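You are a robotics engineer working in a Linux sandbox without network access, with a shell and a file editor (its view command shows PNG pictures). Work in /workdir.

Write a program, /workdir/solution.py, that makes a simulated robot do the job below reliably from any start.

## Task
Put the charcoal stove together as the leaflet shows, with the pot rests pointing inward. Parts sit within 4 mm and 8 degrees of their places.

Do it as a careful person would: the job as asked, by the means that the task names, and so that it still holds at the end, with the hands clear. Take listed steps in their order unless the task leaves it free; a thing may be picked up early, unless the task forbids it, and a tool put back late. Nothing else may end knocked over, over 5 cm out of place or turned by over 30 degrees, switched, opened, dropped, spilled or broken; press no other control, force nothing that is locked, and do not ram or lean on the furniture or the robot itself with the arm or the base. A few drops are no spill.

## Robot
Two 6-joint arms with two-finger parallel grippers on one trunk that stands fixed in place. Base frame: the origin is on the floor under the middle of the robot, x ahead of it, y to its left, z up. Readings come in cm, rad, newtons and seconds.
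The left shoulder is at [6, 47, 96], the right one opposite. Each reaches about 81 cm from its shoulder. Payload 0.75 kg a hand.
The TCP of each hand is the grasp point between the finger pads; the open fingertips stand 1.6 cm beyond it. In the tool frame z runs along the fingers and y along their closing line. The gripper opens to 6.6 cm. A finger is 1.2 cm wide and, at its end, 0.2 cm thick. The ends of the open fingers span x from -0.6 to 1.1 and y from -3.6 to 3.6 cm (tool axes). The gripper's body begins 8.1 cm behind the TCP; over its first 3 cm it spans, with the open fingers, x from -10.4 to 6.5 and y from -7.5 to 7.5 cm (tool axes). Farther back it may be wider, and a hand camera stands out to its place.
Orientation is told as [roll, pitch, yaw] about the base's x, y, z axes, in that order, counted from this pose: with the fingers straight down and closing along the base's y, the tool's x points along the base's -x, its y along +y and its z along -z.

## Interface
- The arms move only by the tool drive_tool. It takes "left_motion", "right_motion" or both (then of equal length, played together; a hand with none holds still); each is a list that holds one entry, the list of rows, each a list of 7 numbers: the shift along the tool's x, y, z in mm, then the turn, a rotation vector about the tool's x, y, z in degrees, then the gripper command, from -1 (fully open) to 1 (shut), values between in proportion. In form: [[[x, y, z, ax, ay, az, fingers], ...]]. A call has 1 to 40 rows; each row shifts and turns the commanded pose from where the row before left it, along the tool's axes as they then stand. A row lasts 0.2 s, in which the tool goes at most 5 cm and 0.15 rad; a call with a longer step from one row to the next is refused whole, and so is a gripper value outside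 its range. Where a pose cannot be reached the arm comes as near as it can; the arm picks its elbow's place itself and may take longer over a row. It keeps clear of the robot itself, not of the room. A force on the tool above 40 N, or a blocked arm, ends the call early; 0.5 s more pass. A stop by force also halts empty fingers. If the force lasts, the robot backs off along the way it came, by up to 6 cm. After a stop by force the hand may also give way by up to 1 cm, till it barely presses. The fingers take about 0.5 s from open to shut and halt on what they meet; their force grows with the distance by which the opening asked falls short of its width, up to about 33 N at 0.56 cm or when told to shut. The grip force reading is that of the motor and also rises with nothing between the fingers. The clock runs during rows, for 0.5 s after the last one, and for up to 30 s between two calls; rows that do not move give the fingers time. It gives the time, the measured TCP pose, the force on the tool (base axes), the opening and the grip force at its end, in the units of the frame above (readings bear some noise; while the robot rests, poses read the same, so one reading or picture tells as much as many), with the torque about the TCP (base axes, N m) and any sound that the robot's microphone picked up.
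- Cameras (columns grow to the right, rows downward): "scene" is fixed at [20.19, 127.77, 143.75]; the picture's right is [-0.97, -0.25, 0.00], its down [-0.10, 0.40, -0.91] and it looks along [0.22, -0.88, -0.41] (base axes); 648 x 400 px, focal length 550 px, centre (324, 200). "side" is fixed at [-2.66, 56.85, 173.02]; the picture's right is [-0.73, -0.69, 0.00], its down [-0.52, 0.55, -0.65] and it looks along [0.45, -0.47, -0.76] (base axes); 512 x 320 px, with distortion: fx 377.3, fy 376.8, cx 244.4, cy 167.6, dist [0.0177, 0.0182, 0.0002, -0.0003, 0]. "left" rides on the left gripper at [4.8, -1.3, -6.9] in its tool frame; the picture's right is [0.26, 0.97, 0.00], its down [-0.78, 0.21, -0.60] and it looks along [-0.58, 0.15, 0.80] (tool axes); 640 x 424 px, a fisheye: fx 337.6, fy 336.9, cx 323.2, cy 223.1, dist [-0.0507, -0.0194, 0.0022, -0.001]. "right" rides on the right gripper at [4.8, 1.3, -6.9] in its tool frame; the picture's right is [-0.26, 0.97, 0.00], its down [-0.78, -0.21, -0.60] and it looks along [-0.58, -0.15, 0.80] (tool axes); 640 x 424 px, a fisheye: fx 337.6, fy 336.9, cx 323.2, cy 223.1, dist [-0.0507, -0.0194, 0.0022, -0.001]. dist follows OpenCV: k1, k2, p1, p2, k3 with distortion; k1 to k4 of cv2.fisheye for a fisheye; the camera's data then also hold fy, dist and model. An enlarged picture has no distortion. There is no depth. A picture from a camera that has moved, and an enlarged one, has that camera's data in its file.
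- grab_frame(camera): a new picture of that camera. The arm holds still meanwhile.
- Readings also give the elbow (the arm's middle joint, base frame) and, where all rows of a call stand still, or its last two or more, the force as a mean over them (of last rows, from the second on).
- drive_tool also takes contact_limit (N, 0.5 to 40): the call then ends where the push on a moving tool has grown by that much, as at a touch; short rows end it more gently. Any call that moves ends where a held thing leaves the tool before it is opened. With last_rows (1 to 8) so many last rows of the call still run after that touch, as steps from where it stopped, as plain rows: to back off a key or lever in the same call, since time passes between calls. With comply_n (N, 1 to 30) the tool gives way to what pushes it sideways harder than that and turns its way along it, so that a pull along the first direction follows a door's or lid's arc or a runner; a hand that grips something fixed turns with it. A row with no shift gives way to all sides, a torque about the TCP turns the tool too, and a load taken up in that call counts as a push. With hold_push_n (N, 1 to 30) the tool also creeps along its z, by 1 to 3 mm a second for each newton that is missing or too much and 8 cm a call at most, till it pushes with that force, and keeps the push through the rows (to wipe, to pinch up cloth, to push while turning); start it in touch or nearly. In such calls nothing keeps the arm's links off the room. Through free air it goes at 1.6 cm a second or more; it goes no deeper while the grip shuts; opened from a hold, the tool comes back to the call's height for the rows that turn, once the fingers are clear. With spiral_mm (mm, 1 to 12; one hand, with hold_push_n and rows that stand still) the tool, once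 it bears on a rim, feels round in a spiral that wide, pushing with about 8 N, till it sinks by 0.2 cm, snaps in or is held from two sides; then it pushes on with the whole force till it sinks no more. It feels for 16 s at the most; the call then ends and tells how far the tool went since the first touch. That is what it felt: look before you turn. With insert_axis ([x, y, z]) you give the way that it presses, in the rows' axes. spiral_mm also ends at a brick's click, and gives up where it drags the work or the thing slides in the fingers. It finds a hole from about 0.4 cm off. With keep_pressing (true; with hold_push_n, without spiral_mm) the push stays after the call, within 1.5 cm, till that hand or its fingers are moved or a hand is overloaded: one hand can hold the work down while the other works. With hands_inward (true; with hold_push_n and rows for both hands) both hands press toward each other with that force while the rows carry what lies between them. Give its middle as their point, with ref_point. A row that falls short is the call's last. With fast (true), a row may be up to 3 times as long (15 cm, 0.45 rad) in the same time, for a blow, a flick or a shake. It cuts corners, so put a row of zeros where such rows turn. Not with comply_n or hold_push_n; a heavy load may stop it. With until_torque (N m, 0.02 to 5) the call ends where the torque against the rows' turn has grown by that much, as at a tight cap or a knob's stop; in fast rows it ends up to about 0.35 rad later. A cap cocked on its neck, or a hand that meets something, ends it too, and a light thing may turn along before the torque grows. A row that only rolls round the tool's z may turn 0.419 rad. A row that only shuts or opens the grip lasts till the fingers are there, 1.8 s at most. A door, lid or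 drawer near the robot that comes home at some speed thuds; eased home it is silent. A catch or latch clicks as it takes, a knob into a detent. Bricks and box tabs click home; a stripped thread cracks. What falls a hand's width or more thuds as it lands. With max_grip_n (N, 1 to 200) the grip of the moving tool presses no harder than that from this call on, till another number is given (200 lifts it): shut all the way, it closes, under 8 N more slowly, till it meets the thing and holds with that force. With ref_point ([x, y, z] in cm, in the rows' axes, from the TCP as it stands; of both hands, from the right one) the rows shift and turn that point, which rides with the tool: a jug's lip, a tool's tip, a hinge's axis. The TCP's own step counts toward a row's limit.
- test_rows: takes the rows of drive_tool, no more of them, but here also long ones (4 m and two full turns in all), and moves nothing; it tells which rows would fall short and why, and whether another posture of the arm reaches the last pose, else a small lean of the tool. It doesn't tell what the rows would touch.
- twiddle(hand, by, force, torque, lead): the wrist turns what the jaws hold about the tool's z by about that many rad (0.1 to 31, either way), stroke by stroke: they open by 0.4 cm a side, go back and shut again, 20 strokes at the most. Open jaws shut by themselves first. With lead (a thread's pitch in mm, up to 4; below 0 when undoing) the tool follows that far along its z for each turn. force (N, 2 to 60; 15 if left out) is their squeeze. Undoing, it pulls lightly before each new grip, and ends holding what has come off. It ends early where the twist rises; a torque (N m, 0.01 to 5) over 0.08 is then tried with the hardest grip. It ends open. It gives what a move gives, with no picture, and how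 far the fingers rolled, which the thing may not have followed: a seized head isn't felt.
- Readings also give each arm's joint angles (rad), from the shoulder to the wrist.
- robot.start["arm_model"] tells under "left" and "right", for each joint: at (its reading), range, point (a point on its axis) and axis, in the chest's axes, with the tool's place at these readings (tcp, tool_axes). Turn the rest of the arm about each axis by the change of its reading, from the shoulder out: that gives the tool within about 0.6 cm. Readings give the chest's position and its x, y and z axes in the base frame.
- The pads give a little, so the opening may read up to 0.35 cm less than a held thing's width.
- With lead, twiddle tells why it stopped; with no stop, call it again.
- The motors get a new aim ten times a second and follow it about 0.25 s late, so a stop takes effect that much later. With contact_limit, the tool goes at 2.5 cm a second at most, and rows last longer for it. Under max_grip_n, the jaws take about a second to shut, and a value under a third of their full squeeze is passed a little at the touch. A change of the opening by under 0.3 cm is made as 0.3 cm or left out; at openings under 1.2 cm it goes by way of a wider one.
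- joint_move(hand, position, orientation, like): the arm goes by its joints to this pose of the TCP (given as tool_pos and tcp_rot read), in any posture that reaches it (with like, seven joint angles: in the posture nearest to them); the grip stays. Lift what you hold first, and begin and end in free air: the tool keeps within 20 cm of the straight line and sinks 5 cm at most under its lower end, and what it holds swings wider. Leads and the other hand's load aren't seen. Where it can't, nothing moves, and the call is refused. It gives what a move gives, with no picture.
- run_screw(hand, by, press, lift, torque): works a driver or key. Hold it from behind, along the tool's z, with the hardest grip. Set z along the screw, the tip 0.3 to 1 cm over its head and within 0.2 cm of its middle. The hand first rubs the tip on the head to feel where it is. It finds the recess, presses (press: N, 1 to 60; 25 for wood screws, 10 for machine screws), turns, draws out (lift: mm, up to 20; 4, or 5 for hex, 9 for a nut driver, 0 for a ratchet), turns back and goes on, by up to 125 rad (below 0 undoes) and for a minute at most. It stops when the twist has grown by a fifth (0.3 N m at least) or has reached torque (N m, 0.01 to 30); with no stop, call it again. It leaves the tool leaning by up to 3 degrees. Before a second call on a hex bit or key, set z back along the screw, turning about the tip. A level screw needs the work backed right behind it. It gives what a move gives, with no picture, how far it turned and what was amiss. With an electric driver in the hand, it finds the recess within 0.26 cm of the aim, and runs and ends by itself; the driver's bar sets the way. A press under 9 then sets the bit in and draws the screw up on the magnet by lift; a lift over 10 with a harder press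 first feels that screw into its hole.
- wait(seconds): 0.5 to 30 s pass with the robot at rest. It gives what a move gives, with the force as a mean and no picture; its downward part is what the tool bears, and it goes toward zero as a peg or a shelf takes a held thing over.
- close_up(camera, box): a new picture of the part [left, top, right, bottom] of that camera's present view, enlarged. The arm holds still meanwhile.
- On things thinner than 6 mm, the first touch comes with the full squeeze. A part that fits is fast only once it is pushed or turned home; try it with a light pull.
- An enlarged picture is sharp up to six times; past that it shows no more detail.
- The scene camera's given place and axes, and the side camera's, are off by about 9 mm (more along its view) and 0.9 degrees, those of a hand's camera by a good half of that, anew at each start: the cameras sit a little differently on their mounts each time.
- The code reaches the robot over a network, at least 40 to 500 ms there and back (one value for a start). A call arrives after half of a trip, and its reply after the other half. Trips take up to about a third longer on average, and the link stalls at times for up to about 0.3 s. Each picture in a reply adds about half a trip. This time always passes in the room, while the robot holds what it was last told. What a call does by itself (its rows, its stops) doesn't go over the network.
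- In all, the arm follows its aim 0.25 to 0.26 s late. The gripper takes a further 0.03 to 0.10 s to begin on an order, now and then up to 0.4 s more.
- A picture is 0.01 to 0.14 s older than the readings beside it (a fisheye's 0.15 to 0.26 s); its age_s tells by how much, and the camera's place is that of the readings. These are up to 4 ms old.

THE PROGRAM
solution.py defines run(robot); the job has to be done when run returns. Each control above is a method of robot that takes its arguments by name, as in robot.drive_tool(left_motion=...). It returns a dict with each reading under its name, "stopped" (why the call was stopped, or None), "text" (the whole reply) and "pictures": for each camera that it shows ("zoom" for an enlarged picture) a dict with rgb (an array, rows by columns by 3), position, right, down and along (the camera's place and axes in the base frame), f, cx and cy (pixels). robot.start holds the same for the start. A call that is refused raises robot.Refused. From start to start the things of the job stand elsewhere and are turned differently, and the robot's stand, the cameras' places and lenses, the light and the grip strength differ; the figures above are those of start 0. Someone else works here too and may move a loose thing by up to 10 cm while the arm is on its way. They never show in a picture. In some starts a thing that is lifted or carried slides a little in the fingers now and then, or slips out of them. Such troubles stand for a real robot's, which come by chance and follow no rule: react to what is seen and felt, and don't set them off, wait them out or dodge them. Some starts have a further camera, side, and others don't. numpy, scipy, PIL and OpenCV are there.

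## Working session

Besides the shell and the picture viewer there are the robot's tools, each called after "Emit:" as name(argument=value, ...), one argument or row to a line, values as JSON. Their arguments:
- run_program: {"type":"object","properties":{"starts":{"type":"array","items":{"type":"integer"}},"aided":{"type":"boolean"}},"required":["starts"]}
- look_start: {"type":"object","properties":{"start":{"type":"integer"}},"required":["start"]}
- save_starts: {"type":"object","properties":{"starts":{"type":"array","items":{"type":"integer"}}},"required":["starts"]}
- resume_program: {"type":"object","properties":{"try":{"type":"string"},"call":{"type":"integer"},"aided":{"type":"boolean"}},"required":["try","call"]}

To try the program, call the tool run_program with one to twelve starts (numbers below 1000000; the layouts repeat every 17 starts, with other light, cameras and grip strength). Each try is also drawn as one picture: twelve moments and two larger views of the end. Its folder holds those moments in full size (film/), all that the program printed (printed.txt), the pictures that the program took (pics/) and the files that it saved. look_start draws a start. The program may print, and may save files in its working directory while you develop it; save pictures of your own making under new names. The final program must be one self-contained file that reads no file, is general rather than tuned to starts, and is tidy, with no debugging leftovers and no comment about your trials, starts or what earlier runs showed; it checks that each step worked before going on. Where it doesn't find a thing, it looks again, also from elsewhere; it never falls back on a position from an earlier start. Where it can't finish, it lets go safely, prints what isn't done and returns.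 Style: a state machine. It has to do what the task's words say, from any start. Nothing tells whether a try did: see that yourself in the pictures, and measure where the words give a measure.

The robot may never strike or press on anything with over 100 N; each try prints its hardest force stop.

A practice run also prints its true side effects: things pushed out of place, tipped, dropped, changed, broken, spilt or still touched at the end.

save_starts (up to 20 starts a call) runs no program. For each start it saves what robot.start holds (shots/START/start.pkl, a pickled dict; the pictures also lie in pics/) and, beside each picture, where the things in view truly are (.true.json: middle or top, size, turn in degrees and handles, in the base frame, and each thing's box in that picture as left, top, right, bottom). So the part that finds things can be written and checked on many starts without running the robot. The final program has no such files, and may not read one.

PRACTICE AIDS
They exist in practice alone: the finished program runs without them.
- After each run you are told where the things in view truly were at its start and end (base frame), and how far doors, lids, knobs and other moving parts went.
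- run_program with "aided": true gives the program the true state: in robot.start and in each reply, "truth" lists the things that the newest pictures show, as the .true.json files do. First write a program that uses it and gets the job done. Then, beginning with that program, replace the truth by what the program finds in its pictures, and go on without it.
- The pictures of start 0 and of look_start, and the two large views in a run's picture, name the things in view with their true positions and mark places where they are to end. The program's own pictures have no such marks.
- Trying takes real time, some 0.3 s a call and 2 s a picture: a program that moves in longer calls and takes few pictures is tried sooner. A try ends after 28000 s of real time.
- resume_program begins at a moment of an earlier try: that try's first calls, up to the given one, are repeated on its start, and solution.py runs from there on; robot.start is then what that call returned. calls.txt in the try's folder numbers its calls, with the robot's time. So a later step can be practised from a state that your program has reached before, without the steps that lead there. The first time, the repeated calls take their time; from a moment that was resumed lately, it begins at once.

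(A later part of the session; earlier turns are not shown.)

```bash
cd /workdir && cat src/75_station.py src/80_moves.py
```

```text
# ---------------------------------------------------------------- where the body should stand

MIRROR = np.diag([1.0, -1, 1, 1])


@functools.cache
def seat_tools(kind, seat):
    """The tool's ways to a seat that pass the parts fitted before, in the body's frame; the cost and grasp of each."""
    fitted = [(BODY, np.eye(4))] + [(other, T) for other in LEAFLET[:LEAFLET.index(kind) + 1] for T in other.seats
                                    if T is not kind.seats[seat]]
    tools = tools_along(kind.seats[seat] @ kind.way @ kind.twins[:, None], kind.grasps)
    cost = crowding(tools, open_balls(kind.widths)[:, None], fitted).max(-1) + kind.blindness
    total = cost + kind.weakness + 2 * slant_cost(tools)
    good = np.nonzero(total < total.min() + 6.5)
    return tools[good], cost[good], good[1]


def work_cost(planner, stations, kinds):
    """How hard it is to fill the free seats of these kinds with the body at each of the stations."""
    world, total = planner.world, np.zeros(len(stations))
    for kind in kinds:
        starts, table = [planner.pick_costs(thing) for thing in world.loose(kind)], []
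        for seat in world.free_seats(kind):
            tools, cost, grasps = seat_tools(kind, seat)
            ends = cost + np.concatenate([np.stack([reach_cost(hand, some[:, None, None] @ tools)
                                                    for hand in world.hands], axis=1)
                                          for some in np.array_split(stations, 10)])
            regrasp = kind.regrasp_cost * (3 - 2 * np.eye(2)) + ends.min(2)[..., None]
            table.append([np.minimum((start[:, grasps] + ends).min((1, 2)), (start.min(1) + regrasp).min((1, 2)))
                          .clip(0, 50) for start in np.minimum(starts, 25)])
        total += np.min([sum(row[k] for row, k in zip(table, order))
                         for order in itertools.permutations(range(len(table)))], axis=0)
    return total


def handle_holds(planner, way):
    """The cost of carrying the body along a way, and each hand's grasp of a handle."""
    world, total, holds = planner.world, 0.0, {}
    for hand in world.hands:
        grasps = BODY.grasps if world.body.pose[1, 1] * hand.arm.sign < 0 else MIRROR @ BODY.grasps @ MIRROR
        cost = planner.effort(hand, way[None, ::-1], grasps, BODY.widths, [])[0] + BODY.weakness
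        cost += np.max([crowding(way[0] @ grasps @ blend(shift(), STAND_OFF, t), open_balls(BODY.widths),
                                 placed(world.known())) for t in np.linspace(0, 1, 4)], axis=0)
        total, holds[hand] = total + cost.min(), grasps[cost.argmin()]
    return total, holds


def way_to_station(planner, kinds):
    """The body's way to where the seats of these kinds are in good reach, or None if it may as well stay."""
    world, here = planner.world, planner.world.body.pose
    spots = np.mgrid[36:52:2, -8:9:2, 0:1].reshape(3, -1).T
    spots = apply(world.bench.pose, spots[KDTree(world.off_bench).query(spots)[0] > 12])
    stations = np.array([here] + [shift(*spot) @ turn("z", yaw_of(here) + yaw)
                                  for spot in spots for yaw in range(-63, 64, 9)])
    cost = work_cost(planner, stations, kinds)
    cost[1:] += [3 + 0.2 * norm((T - here)[:3, 3]) + 0.03 * angle_between(T, here) for T in stations[1:]]
    found = [(cost[0], None)]
    for k in np.argsort(cost)[:60]:
        way = np.array([blend(here, stations[k], t) for t in np.linspace(0, 1, 5)])
        blocking = in_the_way(world, [(BODY, T) for T in way])
        if all(thing.kind in LEAFLET for thing in blocking):
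            found.append((cost[k] + 4 * len(blocking) + 0.35 * handle_holds(planner, way)[0], way))
    return min(found, key=first)[1]


def in_the_way(world, swept):
    """The things on the bench that these shapes would come too near."""
    tree = KDTree(footprint(swept))
    return [thing for thing in world.known(world.body)
            if thing.parent is not world.body and tree.query(footprint(placed([thing])))[0].min() < 1.8]


# ---------------------------------------------------------------- moves

def fingers_down(x, y, z, lean=0):
    return shift(x, y, z) @ turn("y", 180 - lean)


def off_course(T, wanted, points, direction):
    """How far points at the pose T are beside their wanted places, and how far short of them along a direction."""
    errors = apply(wanted, points) - apply(T, points)
    short = errors @ direction
    return norm(errors - short[:, None] * direction, axis=1).max(), short.mean()


class Worker:
    """The moves that the job is made of, each guided by the hands' cameras."""

    def __init__(self, robot):
        self.rig = Rig(robot)
        self.forget_all()

    def forget_all(self):
        self.world = World(self.rig.robot, self.rig.arms)
        self.planner = Planner(self.world)

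    def home(self, hand):
        return hand.arm.joints(fingers_down(21, -46 * hand.arm.sign, 109))

    def go_home(self, hand):
        if abs(self.home(hand) - hand.arm.q).max() > 0.1:
            self.travel(hand, self.home(hand))

    def travel(self, hand, q):
        self.rig.move({hand.arm: self.planner.route(hand, within_range(q))})

    def glide(self, targets, speed=6.0, free=True):
        """Takes hands to poses along straight lines."""
        routes = {}
        for hand, T in targets.items():
            q = hand.joints(np.array([blend(hand.pose, T, t) for t in np.linspace(0, 1, 9)]))
            routes[hand.arm] = within_range(np.unwrap(np.r_[[hand.arm.q], q[1:]], axis=0)[1:])
        self.rig.move(routes, speed, free)

    def keep_in_sight(self, hand, things):
        """Looks; a thing that should show and doesn't is lost. Tells of each whether it was in sight."""
        seen = self.world.look(hand, things)
        for thing, there in zip(things, seen):
            if there is False and thing.parent is not hand:
                raise Missing(thing)
        return seen

    def aim(self, point, distance, eyes, things=()):
        """Turns a free hand's camera on a point of some things, away from its earlier places, and adds to those."""
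        free = [hand for hand in self.world.hands if not self.world.held(hand)]
        hand, q = self.planner.viewpoint(free, point, distance, things, eyes)
        self.go_home(self.world.other(hand))
        self.travel(hand, q)
        if hand.arm.asked_opening < FULLY_OPEN:
            self.rig.set_fingers({hand.arm: FULLY_OPEN})
        eyes.append(hand.camera.pose[:3, 3])
        return hand

    def glance(self, hand, view, but):
        """Checks the things on the bench that a picture shows from near by."""
        for thing in self.world.known(but):
            if thing.parent is not self.world.body and norm(thing.middle - hand.camera.pose[:3, 3]) < 45:
                if self.world.measure(hand, view, thing) is False and thing.kind in LEAFLET:
                    thing.doubtful = thing.parent not in self.world.hands

    def inspect(self, thing):
        """Tells whether a thing is about where it is believed to be, from up to three places."""
        world, eyes, seen, expected = self.world, [], False, thing.local
        for _ in range(3):
            hand = self.aim(apply(thing.pose, thing.kind.focus), 16 + thing.kind.radius, eyes, [thing])
            view = world.view(hand)
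            if thing.parent is world.body and world.measure(hand, view, world.body) is False:
                raise Missing(world.body)
            seen |= bool(world.measure(hand, view, thing))
            self.glance(hand, view, thing)
            if seen and (thing.parent is not world.body or sits_at(thing, expected)):
                break
        return seen

    def confirm(self, thing, point):
        """Takes a close look at a point and makes sure that the thing stands there."""
        world, eyes = self.world, []
        spots = world.SEARCHED[norm((world.SEARCHED - point)[:, :2], axis=1) < 8]
        for _ in range(2):
            hand = self.aim(point, 19 + thing.kind.radius, eyes, [thing])
            worth, match, local = world.find(hand, world.view(hand), thing, spots)
            if worth > SURE:
                world.settle(hand, thing, match, local)
                return True
        thing.lost = True
        return False

    def haunts(self, thing):
        """The points round which to look for a thing, beginning where it was last."""
        last = np.r_[thing.middle[:2], self.world.bench.local[2, 3] + 3]
        grid = [np.r_[x, y, last[2]] for x in (36, 56) for y in (-42, -20, 15, 42)]
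        return [last] + sorted(grid, key=lambda point: norm(point - last))

    def search(self, thing):
        """Looks for a lost thing that stands upright on the bench."""
        world, eyes = self.world, []
        for point in self.haunts(thing):
            hand = self.aim(point, 32, eyes)
            worth, _, local = world.find(hand, world.view(hand), thing, world.SEARCHED)
            if worth > 0.48 and self.confirm(thing, apply(world.bench.pose @ local, thing.kind.middle)):
                return True
        return False

    def sights(self, thing, point, distance, eyes):
        """Looks at a point from two more places."""
        for _ in range(2):
            hand = self.aim(point, distance, eyes)
            view = self.world.view(hand)
            self.glance(hand, view, thing)
            yield Sight(self.world, hand, view, thing)

    def close_in(self, thing, T, sights, least):
        """Tells whether close looks bear out, with some least merit, that a lost part lies about at a pose."""
        eyes = []
        with contextlib.suppress(OutOfSight):
            for _ in range(3):
                middle = apply(T, thing.kind.middle)
                sights = sights[-2:] + list(self.sights(thing, middle, 15 + thing.kind.radius, eyes))
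                worth, merits, T = Hunt(self.world, thing, sights, middle, 6).finds()[0]
                if merits[-2:].min() > least - 0.14 and np.sort(merits)[1:].mean() > least:
                    self.world.regain(thing, T)
                if not thing.lost or worth < Hunt.LIKELY:
                    break
        return not thing.lost

    def hunt(self, thing):
        """Looks for a lost part that may lie anyhow and on anything; in the end again where it was last."""
        (last, *others), eyes = self.haunts(thing), []
        for point, least in [(last, 0.72)] * 2 + [(point, 0.72) for point in others] + [(last, 0.62)]:
            sights = list(self.sights(thing, point, 32, eyes if point is last else []))
            for worth, _, T in Hunt(self.world, thing, sights, point, 18).finds()[:2]:
                if worth > Hunt.PROMISING and self.close_in(thing, T, sights, least):
                    return True
        return False

    def reach_for(self, hand, thing, grasp, width):
        """Brings the open fingers round a thing."""
        obstacles, tips = placed(self.world.known()), np.array([[0.35, 1, 1.6], [0.35, -1, 1.6]])
        openings = width + np.array([LEAST_PLAY, 1.7, 2.4])
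        costs = crowding(thing.pose @ grasp, open_balls(openings, 0), obstacles, self.world.headroom)
        self.rig.set_fingers({hand.arm: openings[np.argmin(np.maximum.accumulate(costs) - 0.1 * openings)]})
        self.travel(hand, hand.joints(thing.pose @ grasp @ STAND_OFF))
        self.keep_in_sight(hand, [thing])
        for back, tolerance in ((2.4, 0.25), (0, 0.14)):
            for _ in range(5):
                self.glide({hand: thing.pose @ grasp @ shift(z=-back)})
                self.keep_in_sight(hand, [thing])
                beside, short = off_course(hand.pose, thing.pose @ grasp @ shift(z=-back), tips, hand.pose[:3, 2])
                if beside < tolerance and abs(short) < 0.2 + back / 3:
                    break
            if max(beside, abs(short) - back / 3) > 0.5:
                raise Trouble("the fingers don't get round the " + thing.kind.name)

    def grip(self, hands, width):
        self.rig.set_fingers({hand.arm: 0 for hand in hands})
        if not all(max(width - 0.55, EMPTY) < hand.arm.opening < width + 0.5 for hand in hands):
            raise Trouble("the grip has missed")

    def take(self, hand, thing, grasp, width):
        """Shuts the fingers on a thing, which centres and squares it between them."""
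        self.grip([hand], width)
        thing.hand_to(hand)
        thing.setbacks = 0
        thing.local = to_pose(to_step(thing.local @ grasp) * (1, 0, 1, 0, 1, 0)) @ inv(grasp)
        thing.loosen(0.3 * thing.leeway())

    def lead(self, hand, thing, T, **how):
        """Takes a held thing to a pose."""
        self.glide({hand: T @ inv(thing.local)}, **how)

    def watch(self, hand, thing, base):
        """Sees how a held thing lies in the fingers, and where it is before the body or the parts in that."""
        world, view = self.world, self.world.view(hand)
        thing.loosen(0.003 * thing.leeway())
        if hand.arm.opening < EMPTY:
            raise Trouble("the %s has left the fingers" % thing.kind.name)
        if not world.measure(hand, view, thing):
            thing.loosen(3 * thing.leeway())
            unseen = world.measure(hand, view, thing) is False and not world.find_swung(hand, view, thing)
            if unseen and base is world.body:
                raise Trouble("the %s doesn't show in the fingers" % thing.kind.name)
        seen = world.measure(hand, view, base) if isinstance(base, Thing) else True
        if seen is False:
            raise Missing(base)
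        for part in world.known():
            if seen is None and part.parent is base:
                world.measure(hand, view, part)

    def steer(self, hand, thing, base, T, along, beyond=0.0, free=True):
        """Takes a held thing to a pose in the frame base, or some cm beyond; tells how far off its front end is."""
        tool = base.pose @ shift(*beyond * along) @ T @ inv(thing.local)
        if base is self.world.bench and gaps(tool, GRIPPER_BALLS, [], self.world.headroom).min() < 0:
            raise Trouble("the hand has no room to set the %s down" % thing.kind.name)
        self.glide({hand: tool}, 4, free)
        self.watch(hand, thing, base)
        depth = apply(T, thing.kind.points) @ along
        return off_course(inv(base.pose) @ thing.pose, T, thing.kind.points[depth > depth.max() - 1], along)

    def insert(self, hand, thing, base, way, farther, aside):
        """Lines a held thing up before its place and feeds it in; tells whether it got there.

        To make up for what the pictures get wrong, its aim is off by some cm: farther from the camera's side, which
        is how it can swing in the fingers, and aside.
        """
        entry, end = way[-2:]
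        along = unit((end - entry)[:3, 3])
        away = unit(np.cross(along, (entry @ inv(thing.local))[:3, 1]))
        entry = shift(*farther * away + aside * np.cross(away, along)) @ entry
        self.steer(hand, thing, base, entry, along, -0.6)
        for _ in range(8):
            beside, short = self.steer(hand, thing, base, entry, along)
            if beside < thing.kind.tolerance and abs(short) < 0.3:
                break
        fed = self.feed(hand, thing, base, entry, end)
        if not fed:
            thing.loosen(0.3 * thing.leeway())
        return fed

    def feed(self, hand, thing, base, entry, end):
        """Leads a held thing on step by step with little force; tells whether it got there without jamming."""
        travel = (end - entry)[:3, 3]
        for done in np.linspace(min(1.0 / norm(travel), 1), 1, int(np.ceil(norm(travel) / 2.2 + 0.55))):
            push = 0.0
            for _ in range(3):
                beside, short = self.steer(hand, thing, base, blend(entry, end, done), unit(travel), push, False)
                if push + short > 0.85 or short < 0.2 and beside < 0.2 + 2 * thing.kind.tolerance:
                    break
                push = np.clip(push + short, 0, 1 - short)
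            if short > 0.4:
                return False
        return beside < 0.35 + thing.kind.tolerance

    def let_go(self, hands):
        """Opens the fingers a little and draws them off."""
        self.rig.set_fingers({hand.arm: hand.arm.opening + LEAST_PLAY for hand in hands})
        for hand in hands:
            hand.arm.load = 0.0
        self.glide({hand: hand.pose @ STAND_OFF for hand in hands})

    def beside(self, hand):
        """The things that a hand may be touching."""
        balls = hand_balls(round(hand.arm.opening, 1))
        return [thing for thing in self.world.known() if gaps(hand.pose, balls, placed([thing])).min() < 1.5]
```

```bash
cd /workdir && cat src/60_world.py
```

```text
# ---------------------------------------------------------------- where things are

PINCH = shift(0.35, 0, 1)  # where the pads press, in the tool's frame


class Belief:
    """One Kalman filter over the errors of all frames."""

    def __init__(self):
        self.frames, self.covariance = [], np.zeros((0, 0))

    def add(self, frame, spread):
        self.frames.append(frame)
        self.covariance = np.pad(self.covariance, (0, 6))
        self.covariance[-6:, -6:] = spread
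        return slice(len(self.covariance) - 6, len(self.covariance))

    def correct(self, frame, viewpoint, seen, noise):
        """Takes in that one frame was seen to have this pose in another."""
        made = np.zeros(len(self.covariance))
        for _ in range(3):
            expected, slope = frame.seen_from(viewpoint)
            shared = self.covariance @ slope.T
            gain = shared @ inv(slope @ shared + noise)
            changes = gain @ (to_step(inv(expected) @ seen) + slope @ made) - made
            made += changes
            for one, change in zip(self.frames, changes.reshape(-1, 6)):
                one.nudge(change)
        self.covariance -= gain @ shared.T
        self.covariance = (self.covariance + self.covariance.T) / 2


class Frame:
    """An uncertain pose within a parent frame."""

    def __init__(self, belief, parent, local, spread):
        self.belief, self.parent, self.local = belief, parent, local
        self.slots = belief.add(self, spread)

    @property
    def pose(self):
        return self.parent.pose @ self.local if self.parent else self.local

    def slope(self):
        """How the filter's errors move this frame, in its own axes."""
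        slope = np.zeros((6, len(self.belief.covariance)))
        slope[:, self.slots] = np.eye(6)
        return slope + adjoint(inv(self.local)) @ self.parent.slope() if self.parent else slope

    def nudge(self, step):
        self.local = self.local @ to_pose(step)

    def seen_from(self, frame):
        T = inv(frame.pose) @ self.pose
        return T, self.slope() - adjoint(inv(T)) @ frame.slope()

    def loosen(self, spread):
        self.belief.covariance[self.slots, self.slots] += spread

    def fade(self, kept, spread):
        self.belief.covariance[self.slots] *= kept
        self.belief.covariance[:, self.slots] *= kept
        self.loosen((1 - kept ** 2) * spread)

    def put(self, parent, local, spread):
        self.parent, self.local = parent, local
        self.fade(0, spread)

    def hand_to(self, parent):
        local, slope = self.seen_from(parent)
        change = np.eye(len(self.belief.covariance))
        change[self.slots] = slope
        self.belief.covariance = change @ self.belief.covariance @ change.T
        self.parent, self.local = parent, local


class Wrist(Frame):
    """The tool as the joints' readings give it, each with an offset that is learnt."""

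    def __init__(self, belief, arm):
        super().__init__(belief, None, None, np.diag([0.02, 0.02, 0.02, 0.05, 0.05, 0.06]) ** 2)
        self.arm, self.offsets = arm, np.zeros(6)

    @property
    def pose(self):
        return self.arm.tool(self.arm.q + self.offsets)

    def slope(self):
        return adjoint(pose(self.pose[:3, :3].T)) @ self.arm.jacobian(self.arm.q + self.offsets) @ super().slope()

    def nudge(self, step):
        self.offsets = self.offsets + step


class Hand(Frame):
    """The tool where it truly is, with its camera."""
    SLACK = doubt(0.12, 0.3)

    def __init__(self, belief, arm):
        super().__init__(belief, Wrist(belief, arm), np.eye(4), self.SLACK)
        self.arm, self.name = arm, arm.name
        self.camera = Frame(belief, self, np.eye(4), doubt(0.45, 0.5))
        self.wood, self.calibrated = None, False

    def catch_up(self):
        kept = np.exp(-0.01 - self.arm.travel / 0.8)
        self.local, self.arm.travel = to_pose(kept * to_step(self.local)), 0.0
        self.fade(kept, self.SLACK)

    def joints(self, T):
        return self.arm.joints(T @ inv(self.local)) - self.parent.offsets

    def tool(self, q):
        return self.arm.tool(q + self.parent.offsets) @ self.local


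class Thing(Frame):
    """It is lost until it has been found; seat tells which of its kind's seats it has been seen in."""

    def __init__(self, kind, parent):
        super().__init__(parent.belief, parent, shift(50), np.zeros((6, 6)))
        self.kind, self.seat, self.fittings, self.setbacks = kind, None, 0, 0
        self.lost, self.doubtful, self.strayed = True, False, False

    @property
    def middle(self):
        return apply(self.pose, self.kind.middle)

    def leeway(self):
        """How it may have slid, in the fingers or where it lies."""
        if isinstance(self.parent, Hand):
            return carried(inv(self.local) @ PINCH, doubt(0.35, 0.08, 0.35, 2.5, 10, 2.5))
        if self.parent.parent:
            return upright_doubt(self.kind, self.pose, 0.3, 4)
        return upright_doubt(self.kind, self.pose, 0.8, 0.8, 0.02, 0.2, 0.2, 6)


def upright_doubt(kind, T, *sizes):
    """A covariance about a thing's middle, in the room's axes, told in the thing's own frame."""
    return carried(pose(T[:3, :3].T, kind.middle), doubt(*sizes))


ALLOWED, NEAR = 0.4, 1.0  # how far off its seat a part counts as fitted, and as taking that seat up
SURE = 0.58  # the merit from which a find counts
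DECK_EDGE = (17.8, 83.5)  # x and z of the front edge of the deck that the arms stand on


class World:
    """Keeps track of the hands and the things by looking."""
    MATCH_NOISE = doubt(0.015, 0.3)
    SAME_PITCH = doubt(99, 99, 99, 99, 0.05, 99)  # for a sight that can't tell a pitch: it is kept as it is believed
    SEARCHED = np.mgrid[19:82:1.5, -66:75:1.5, 0:1].reshape(3, -1).T

    def __init__(self, robot, arms):
        self.robot, self.belief = robot, Belief()
        self.hands = [Hand(self.belief, arm) for arm in arms]
        self.bench = Frame(self.belief, None, shift(z=75), doubt(0, 0, 1.5, 0, 0, 0))
        self.things = [Thing(kind, self.bench) for kind in LAID_OUT]
        self.fence, self.off_bench, self.on_bench = np.array([[1.0, 0, -62]]), None, None

    def all(self, kind):
        return [thing for thing in self.things if thing.kind is kind]

    @property
    def body(self):
        return self.things[0]

    def known(self, *but):
        return [thing for thing in self.things
                if not thing.lost and thing not in but and not (thing.parent is self.body and self.body.lost)]

    def other(self, hand):
        return self.hands[hand is self.hands[0]]

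    def loose(self, kind):
        return [thing for thing in self.all(kind) if thing.seat is None]

    def free_seats(self, kind):
        return sorted(set(range(len(kind.seats))) - {thing.seat for thing in self.all(kind)})

    def doubt_fitted(self, kinds):
        """Asks for a new look at the parts of these kinds in the body, and gives them."""
        parts = [thing for thing in self.known() if thing.parent is self.body and thing.kind in kinds]
        for part in parts:
            part.loosen(part.kind.play / 4)
            part.doubtful = True
        return parts

    def niches(self, thing):
        """The poses in the body and in a stand that a thing may have slid into."""
        kind = thing.kind
        poses = [self.body.pose @ seat @ T for seat in kind.seats for T in (shift(), kind.way[-1])]
        poses += [stand.pose @ T for rack in RACKS if rack.part is kind for stand in self.all(rack.stand)
                  for T in rack.places]
        return [T for T in poses if all(norm(apply(T, kind.middle) - other.middle) > 1 for other in self.known(thing))]

    def locked(self, thing):
        """Whether a part in the body is kept there by a later one."""
        return any(other.seat is not None for other in self.all(LOCKED_BY.get(thing.kind)))

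    def held(self, hand):
        return next((thing for thing in self.known() if thing.parent is hand), None)

    def chart(self, views):
        """Notes where the bench is bare, and draws a fence round that, the robot and the things."""
        spots, votes, benches = apply(self.bench.pose, self.SEARCHED), 0, []
        for hand, q, view in views:
            back = inv(hand.tool(q) @ hand.camera.local)
            benches.append((view, back @ self.bench.pose))
            shown = view.shows(apply(back, spots), apply(back @ hand.camera.pose, self.screens(hand)))
            votes += shown * np.where(view.read(view.colours, view.project(apply(back, spots))) == WOOD, 1, -1)
        things = np.concatenate([apply(thing.pose, thing.kind.points) for thing in self.known()])[:, :2]
        off = (votes <= 0) & (KDTree(things).query(spots[:, :2])[0] > 2.5)
        for outward, ends in ((-X, (-50 * Y, 50 * Y)), (Y, (32 * X, 75 * X)), (-Y, (32 * X, 75 * X))):
            least = max(thing.middle @ outward for thing in self.known()) + 3
            off |= self.SEARCHED @ outward > bench_edge(benches, np.linspace(*ends, 100), outward, least)
        self.off_bench = self.SEARCHED[off]
        handy = self.SEARCHED[(abs(self.SEARCHED - (46, 3, 0)) < (16, 58, 1)).all(1)]
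        self.on_bench = handy[KDTree(self.off_bench).query(handy)[0] > 6]
        shoulders = [hand.arm.shoulder[:2] for hand in self.hands]
        self.fence = ConvexHull(np.r_[things, self.on_bench[:, :2], shoulders]).equations

    def headroom(self, points):
        """How clear points are of the bench, the robot's trunk and whatever may stand beyond the fence."""
        beyond = (points[..., :2] @ self.fence[:, :2].T + self.fence[:, 2]).max(-1)
        floor = self.bench.local[2, 3] + np.clip(1.5 * (beyond - 3), 0, 26)
        posts = [np.maximum(norm(offset[..., :2], axis=-1), offset[..., 2]) - 8
                 for offset in (points - hand.arm.shoulder for hand in self.hands)]
        return np.min([points[..., 2] - floor, (points[..., ::2] - DECK_EDGE).max(-1), *posts], axis=0)

    def picture(self, hand):
        return self.robot.grab_frame(camera=hand.name)["pictures"][hand.name]

    def calibrate(self, hand):
        """Finds how the camera sits by the open fingers, and the colour of the bench below."""
        view = View(self.picture(hand))
        guess = inv(view.pose) @ hand.arm.read_pose
        match = best_match(view, fingers_shape(FULLY_OPEN), guess, carried(inv(guess), doubt(0.5, 0.5)),
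                           np.zeros((0, 3, 3)), 6)
        hand.camera.put(hand, inv(match.pose), carried(match.pose, doubt(0.02, 0.4)))
        view.cover(apply(match.pose, fingers_shape(FULLY_OPEN).triangles), 4)
        ahead = self.SEARCHED[(abs(self.SEARCHED - (48, 0, 0)) < (14, 55, 1)).all(1)]
        hand.wood = view.commonest_chroma(apply(inv(view.pose) @ self.bench.pose, ahead))
        hand.calibrated = match.score > 0.7

    def view(self, hand):
        hand.catch_up()
        view = View(self.picture(hand), hand.wood)
        view.cover(apply(inv(hand.camera.local), fingers_shape(round(hand.arm.opening, 1)).triangles), 4)
        return view

    def screens(self, hand, *but):
        back = inv(hand.camera.pose)
        return np.concatenate([np.zeros((0, 3, 3))] + [apply(back @ thing.pose, thing.kind.shape.triangles)
                                                       for thing in self.known(*but)])

    def look(self, hand, things):
        """Takes a picture; tells of each thing whether it was seen where it should be, or None if out of sight."""
        view = self.view(hand)
        return [self.measure(hand, view, thing) for thing in things]

    def measure(self, hand, view, thing):
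        guess, slope = thing.seen_from(hand.camera)
        screens = self.screens(hand, thing)
        trace = Trace(view, thing.kind.shape, guess, screens, 300)
        if trace.length < 120:
            return None
        if thing.kind is REST and down_the_peg(inv(guess)[:3, 3]):
            self.belief.correct(thing, hand.camera, guess, self.SAME_PITCH)
        spread = slope @ self.belief.covariance @ slope.T + carried(shift(*trace.points.mean(0)), self.MATCH_NOISE)
        match = best_match(view, thing.kind.shape, guess, spread, screens)
        if match.worth < 0.65 or match.surprise > 15:
            moved = best_match(view, thing.kind.shape, guess, spread + thing.leeway(), screens, 5)
            if moved.worth_beside(match) > max(match.worth + (0.13 if thing.parent is hand else 0.07), 0.5):
                thing.loosen(thing.leeway())
                match = moved
        if match.worth < 0.45 or (match.worth < 0.62 and thing.parent is not hand
                                  and colour_share(view, thing.kind, match.pose, screens, 0) < 0.5):
            return False if trace.length > max(300, 35 * thing.kind.radius) else None
        self.take_in(hand, thing, match)
        return True

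    def find_swung(self, hand, view, thing):
        """Looks for a held thing that has swung far round in the fingers."""
        swings = PINCH @ turn("y", np.arange(-135, 136, 15)) @ inv(PINCH)
        match = max((best_match(view, thing.kind.shape, guess, thing.leeway(), self.screens(hand, thing), 2)
                     for guess in inv(hand.camera.local) @ swings @ thing.local),
                    key=lambda match: match.worth * (match.length > 300))
        found = match.worth > 0.65 and match.length > 300
        if found:
            thing.put(hand, hand.camera.local @ match.pose, thing.leeway())
            self.take_in(hand, thing, match)
        return found

    def take_in(self, hand, thing, match):
        about_middle = functools.partial(carried, shift(*match.middle))
        spread = inv(match.information + inv(about_middle(doubt(3, 20))))
        self.belief.correct(thing, hand.camera, match.pose @ to_pose(spread @ match.gradient),
                            2 * spread + about_middle(self.MATCH_NOISE))

    def unexplained(self, hand, view, kind, screens, alike):
        """The pixels of a thing's colour that the known things alike don't account for, and those that tell nothing.

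        Patches much too wide for the thing count as the room behind the bench.
        """
        eye = inv(self.bench.pose) @ hand.camera.pose
        falls = -view.rays(np.indices(view.size).T) @ eye[2, :3]
        girth = np.median(kind.high - kind.low) * view.focal[0] * np.maximum(falls, 0.05) / eye[2, 3]
        known = view.shadow(screens, 1)
        patches = ndimage.label(ndimage.binary_opening((view.colours == WOOD) | known, iterations=2) & ~view.covered)[0]
        bare = (np.bincount(patches.ravel())[patches] > 1500) & (patches > 0)
        blind = view.covered | view.shadow(alike, 1) | (clearance(clearance(bare) > girth) < girth)
        return (view.colours == kind.colour) & ~blind, blind

    def guesses(self, hand, view, kind, screens, spots):
        """Poses on the bench at which the thing would lie on its colour, with little of that colour around it."""
        mask, blind = self.unexplained(hand, view, kind, screens, screens)
        near = clearance(mask)
        inside, around = np.where(blind, 0.45, np.exp(-near / 6)), np.where(blind, 0.3, mask)
        bench = inv(hand.camera.pose) @ self.bench.pose
        middles = apply(bench, spots + kind.middle * Z)
        pixels, size = view.project(middles), view.focal[0] * kind.radius / norm(middles, axis=1)
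        spots = spots[(view.read(near, pixels) < 0.4 * size) & ~view.read(view.covered, pixels)]
        origins, found = apply(bench, spots)[:, None], []
        for lie in turn("z", np.arange(0, 360 // len(kind.twins), 15)) @ kind.lies[0]:
            T = pose(bench[:3, :3]) @ lie
            points, normals = origins + apply(T, kind.skin[::3]), kind.skin_normals[::3] @ T[:3, :3].T
            centres = points.mean(1, keepdims=True)
            outward = np.cross(unit(centres), np.cross(points - centres + normals, unit(centres)))
            weights = dot(outward, outward)
            fit = (view.read(inside, view.project(points)).mean(1) - 0.8 / weights.sum(1)
                   * dot(weights, view.read(around, view.project(points + 2 * unit(outward)))))
            for _ in range(min(3, len(fit))):
                best = spots[fit.argmax()]
                found.append((fit.max(), shift(*best) @ lie))
                fit[norm(spots - best, axis=1) < kind.radius] = -1
        found.sort(key=lambda guess: -guess[0])
        return [T for fit, T in found[:14] if fit > max(0.35, found[0][0] - 0.25)]

    def find(self, hand, view, thing, spots):
        """Looks for an upright thing at spots on the bench; gives the merit, the match and its pose there."""
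        bench, slope = self.bench.seen_from(hand.camera)
        kind, screens, eye = thing.kind, self.screens(hand, thing), inv(bench)[:3, 3]

        def tried(local):
            guess = bench @ local
            spread = (upright_doubt(kind, local, 10, 10, 0.05, 0.3, 0.3, 8)
                      + carried(inv(local), slope @ self.belief.covariance @ slope.T))
            sideways = view.flow(guess, kind.middle[None])[1][0] * norm(apply(guess, kind.middle)) / view.focal[0]
            spread = inv(inv(spread) + sideways.T @ sideways / 1.3 ** 2)
            for start in likely_poses(view, kind.shape, guess, spread, screens, 1):
                match = Match(view, kind.shape, start, guess, 2 * spread, screens)
                if match.length > 150:
                    shown = view.shows(apply(match.pose, kind.skin), screens).mean()
                    yield (merit(view, kind, match, screens) * min(1, 0.4 + shown), match,
                           laid_flat(kind, inv(bench) @ match.pose, local, eye))

        found = [one for local in self.guesses(hand, view, kind, screens, spots) for one in tried(local)]
        if found:
            best = max(found, key=first)[2]
            found += [one for other in kind.lookalikes for one in tried(best @ other)]
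        return max(found, key=first, default=(0.0, None, None))

    def settle(self, hand, thing, match, local):
        """Takes in that a thing was found on the bench."""
        thing.put(self.bench, local, upright_doubt(thing.kind, local, 20, 20, 0.03, 0.2, 0.2, 45))
        thing.lost = False
        self.take_in(hand, thing, match)

    def regain(self, thing, T):
        """Takes in that a lost part was found at a pose."""
        points = apply(inv(self.body.pose) @ T, thing.kind.points)
        parent = self.body if norm(points.mean(0)[:2]) < 14 and points[:, 2].min() > 1.7 else self.bench
        thing.put(parent, inv(parent.pose) @ T, upright_doubt(thing.kind, T, 0.3, 0.3, 0.2, 2, 2, 3))
        thing.lost, thing.strayed = False, True

    def unpack(self, rack):
        """From here on a stand and the parts in it are things of their own."""
        kind, rack.kind = rack.kind, rack.kind.stand
        for place in kind.places:
            part = Thing(kind.part, rack)
            part.put(rack, place, upright_doubt(kind.part, place, 0.15, 3))
            part.lost = False
            self.things.append(part)


def bench_edge(views, line, outward, least):
    """How far outward of a line the bench ends: at the first long straight edge that the views agree on."""
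    distances, total, seen = least + np.arange(0, 45, 0.5), 0, 0
    lines = line + np.linspace(-3, 3, 9)[:, None, None] * np.linspace(-outward, outward, len(line))
    for view, bench in views:
        pixels = view.project(apply(bench, lines + distances[:, None, None, None] * outward))
        tone, shown = np.log(view.read(view.tone, pixels)), ~view.read(view.covered, pixels)
        contrast, shown = norm(tone[2:] - tone[:-2], axis=-1), shown[2:] & shown[:-2]
        strength = shown * contrast ** 2 / (contrast ** 2 + 0.12 ** 2)
        total += ndimage.maximum_filter1d(strength.sum(2).max(1), 3)
        seen += shown.sum(2).max(1)
    score = total / (seen + 50)
    return distances[1 + np.argmax(score > 0.82 * score.max())]


def colour_share(view, kind, T, screens, reach):
    """How much of a thing at a pose before the camera lies within some pixels of its colour."""
    points = apply(T, kind.skin)
    seen = view.shows(points, np.r_[apply(T, kind.shape.triangles), screens])
    right = (view.read(view.colour_gaps[kind.colour], view.project(points[seen])) <= reach).sum()
    return min(1.0, (right + 2) / (0.8 * seen.sum() + 2))


def merit(view, kind, match, screens):
    """A match's score, lessened where the thing would lie on the wrong colour."""
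    return match.score * colour_share(view, kind, match.pose, screens, 2.5) - 0.003 * match.surprise


def laid_flat(kind, T, like, eye):
    """The pose nearest to T, as seen from the eye, in which the thing lies on the bench as it does in another."""
    level = turn("z", yaw_of(T @ inv(like))) @ like
    here, seen = apply(level, kind.middle), apply(T, kind.middle)
    return shift(*(eye + (seen - eye) * (here[2] - eye[2]) / (seen[2] - eye[2]) - here)) @ level


def nearest_seat(thing):
    """The seat that a thing in the body is nearest to, and the thing's pose in it."""
    kind = thing.kind
    return min(((seat, T @ twin) for seat, T in enumerate(kind.seats) for twin in kind.twins),
               key=lambda seat: norm(apply(seat[1] - thing.local, kind.points)))


def sits_at(thing, T, within=None):
    """Whether a thing is within some cm of a pose, or else within its kind's margin.

    A cm counts as 20 degrees. A seat bears a part up, so an offset downward is mostly the pictures' and counts half.
    """
    x, y, z = apply(thing.local - T, thing.kind.middle)
    return max(norm((x, y, max(z, z / 2))), angle_between(T, thing.local) / 20) < (within or thing.kind.margin)


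def seat_of(thing, within=None):
    """The seat that a thing sits well in, if any."""
    if thing.lost or getattr(thing.parent, "kind", None) is not BODY:
        return None
    seat, T = nearest_seat(thing)
    return seat if sits_at(thing, T, within) else None


def in_bay(lining):
    return seat_of(lining, NEAR) is not None and tilt_of(lining.local) < 3


def in_mouth(pan):
    """Whether the pan, given in the body's frame, lies far enough in the mouth to be slid on."""
    return (abs((pan.local - PAN.seats[0])[:3, 3]) < (7, 1, 1)).all() and angle_between(pan.local, PAN.seats[0]) < 12
```

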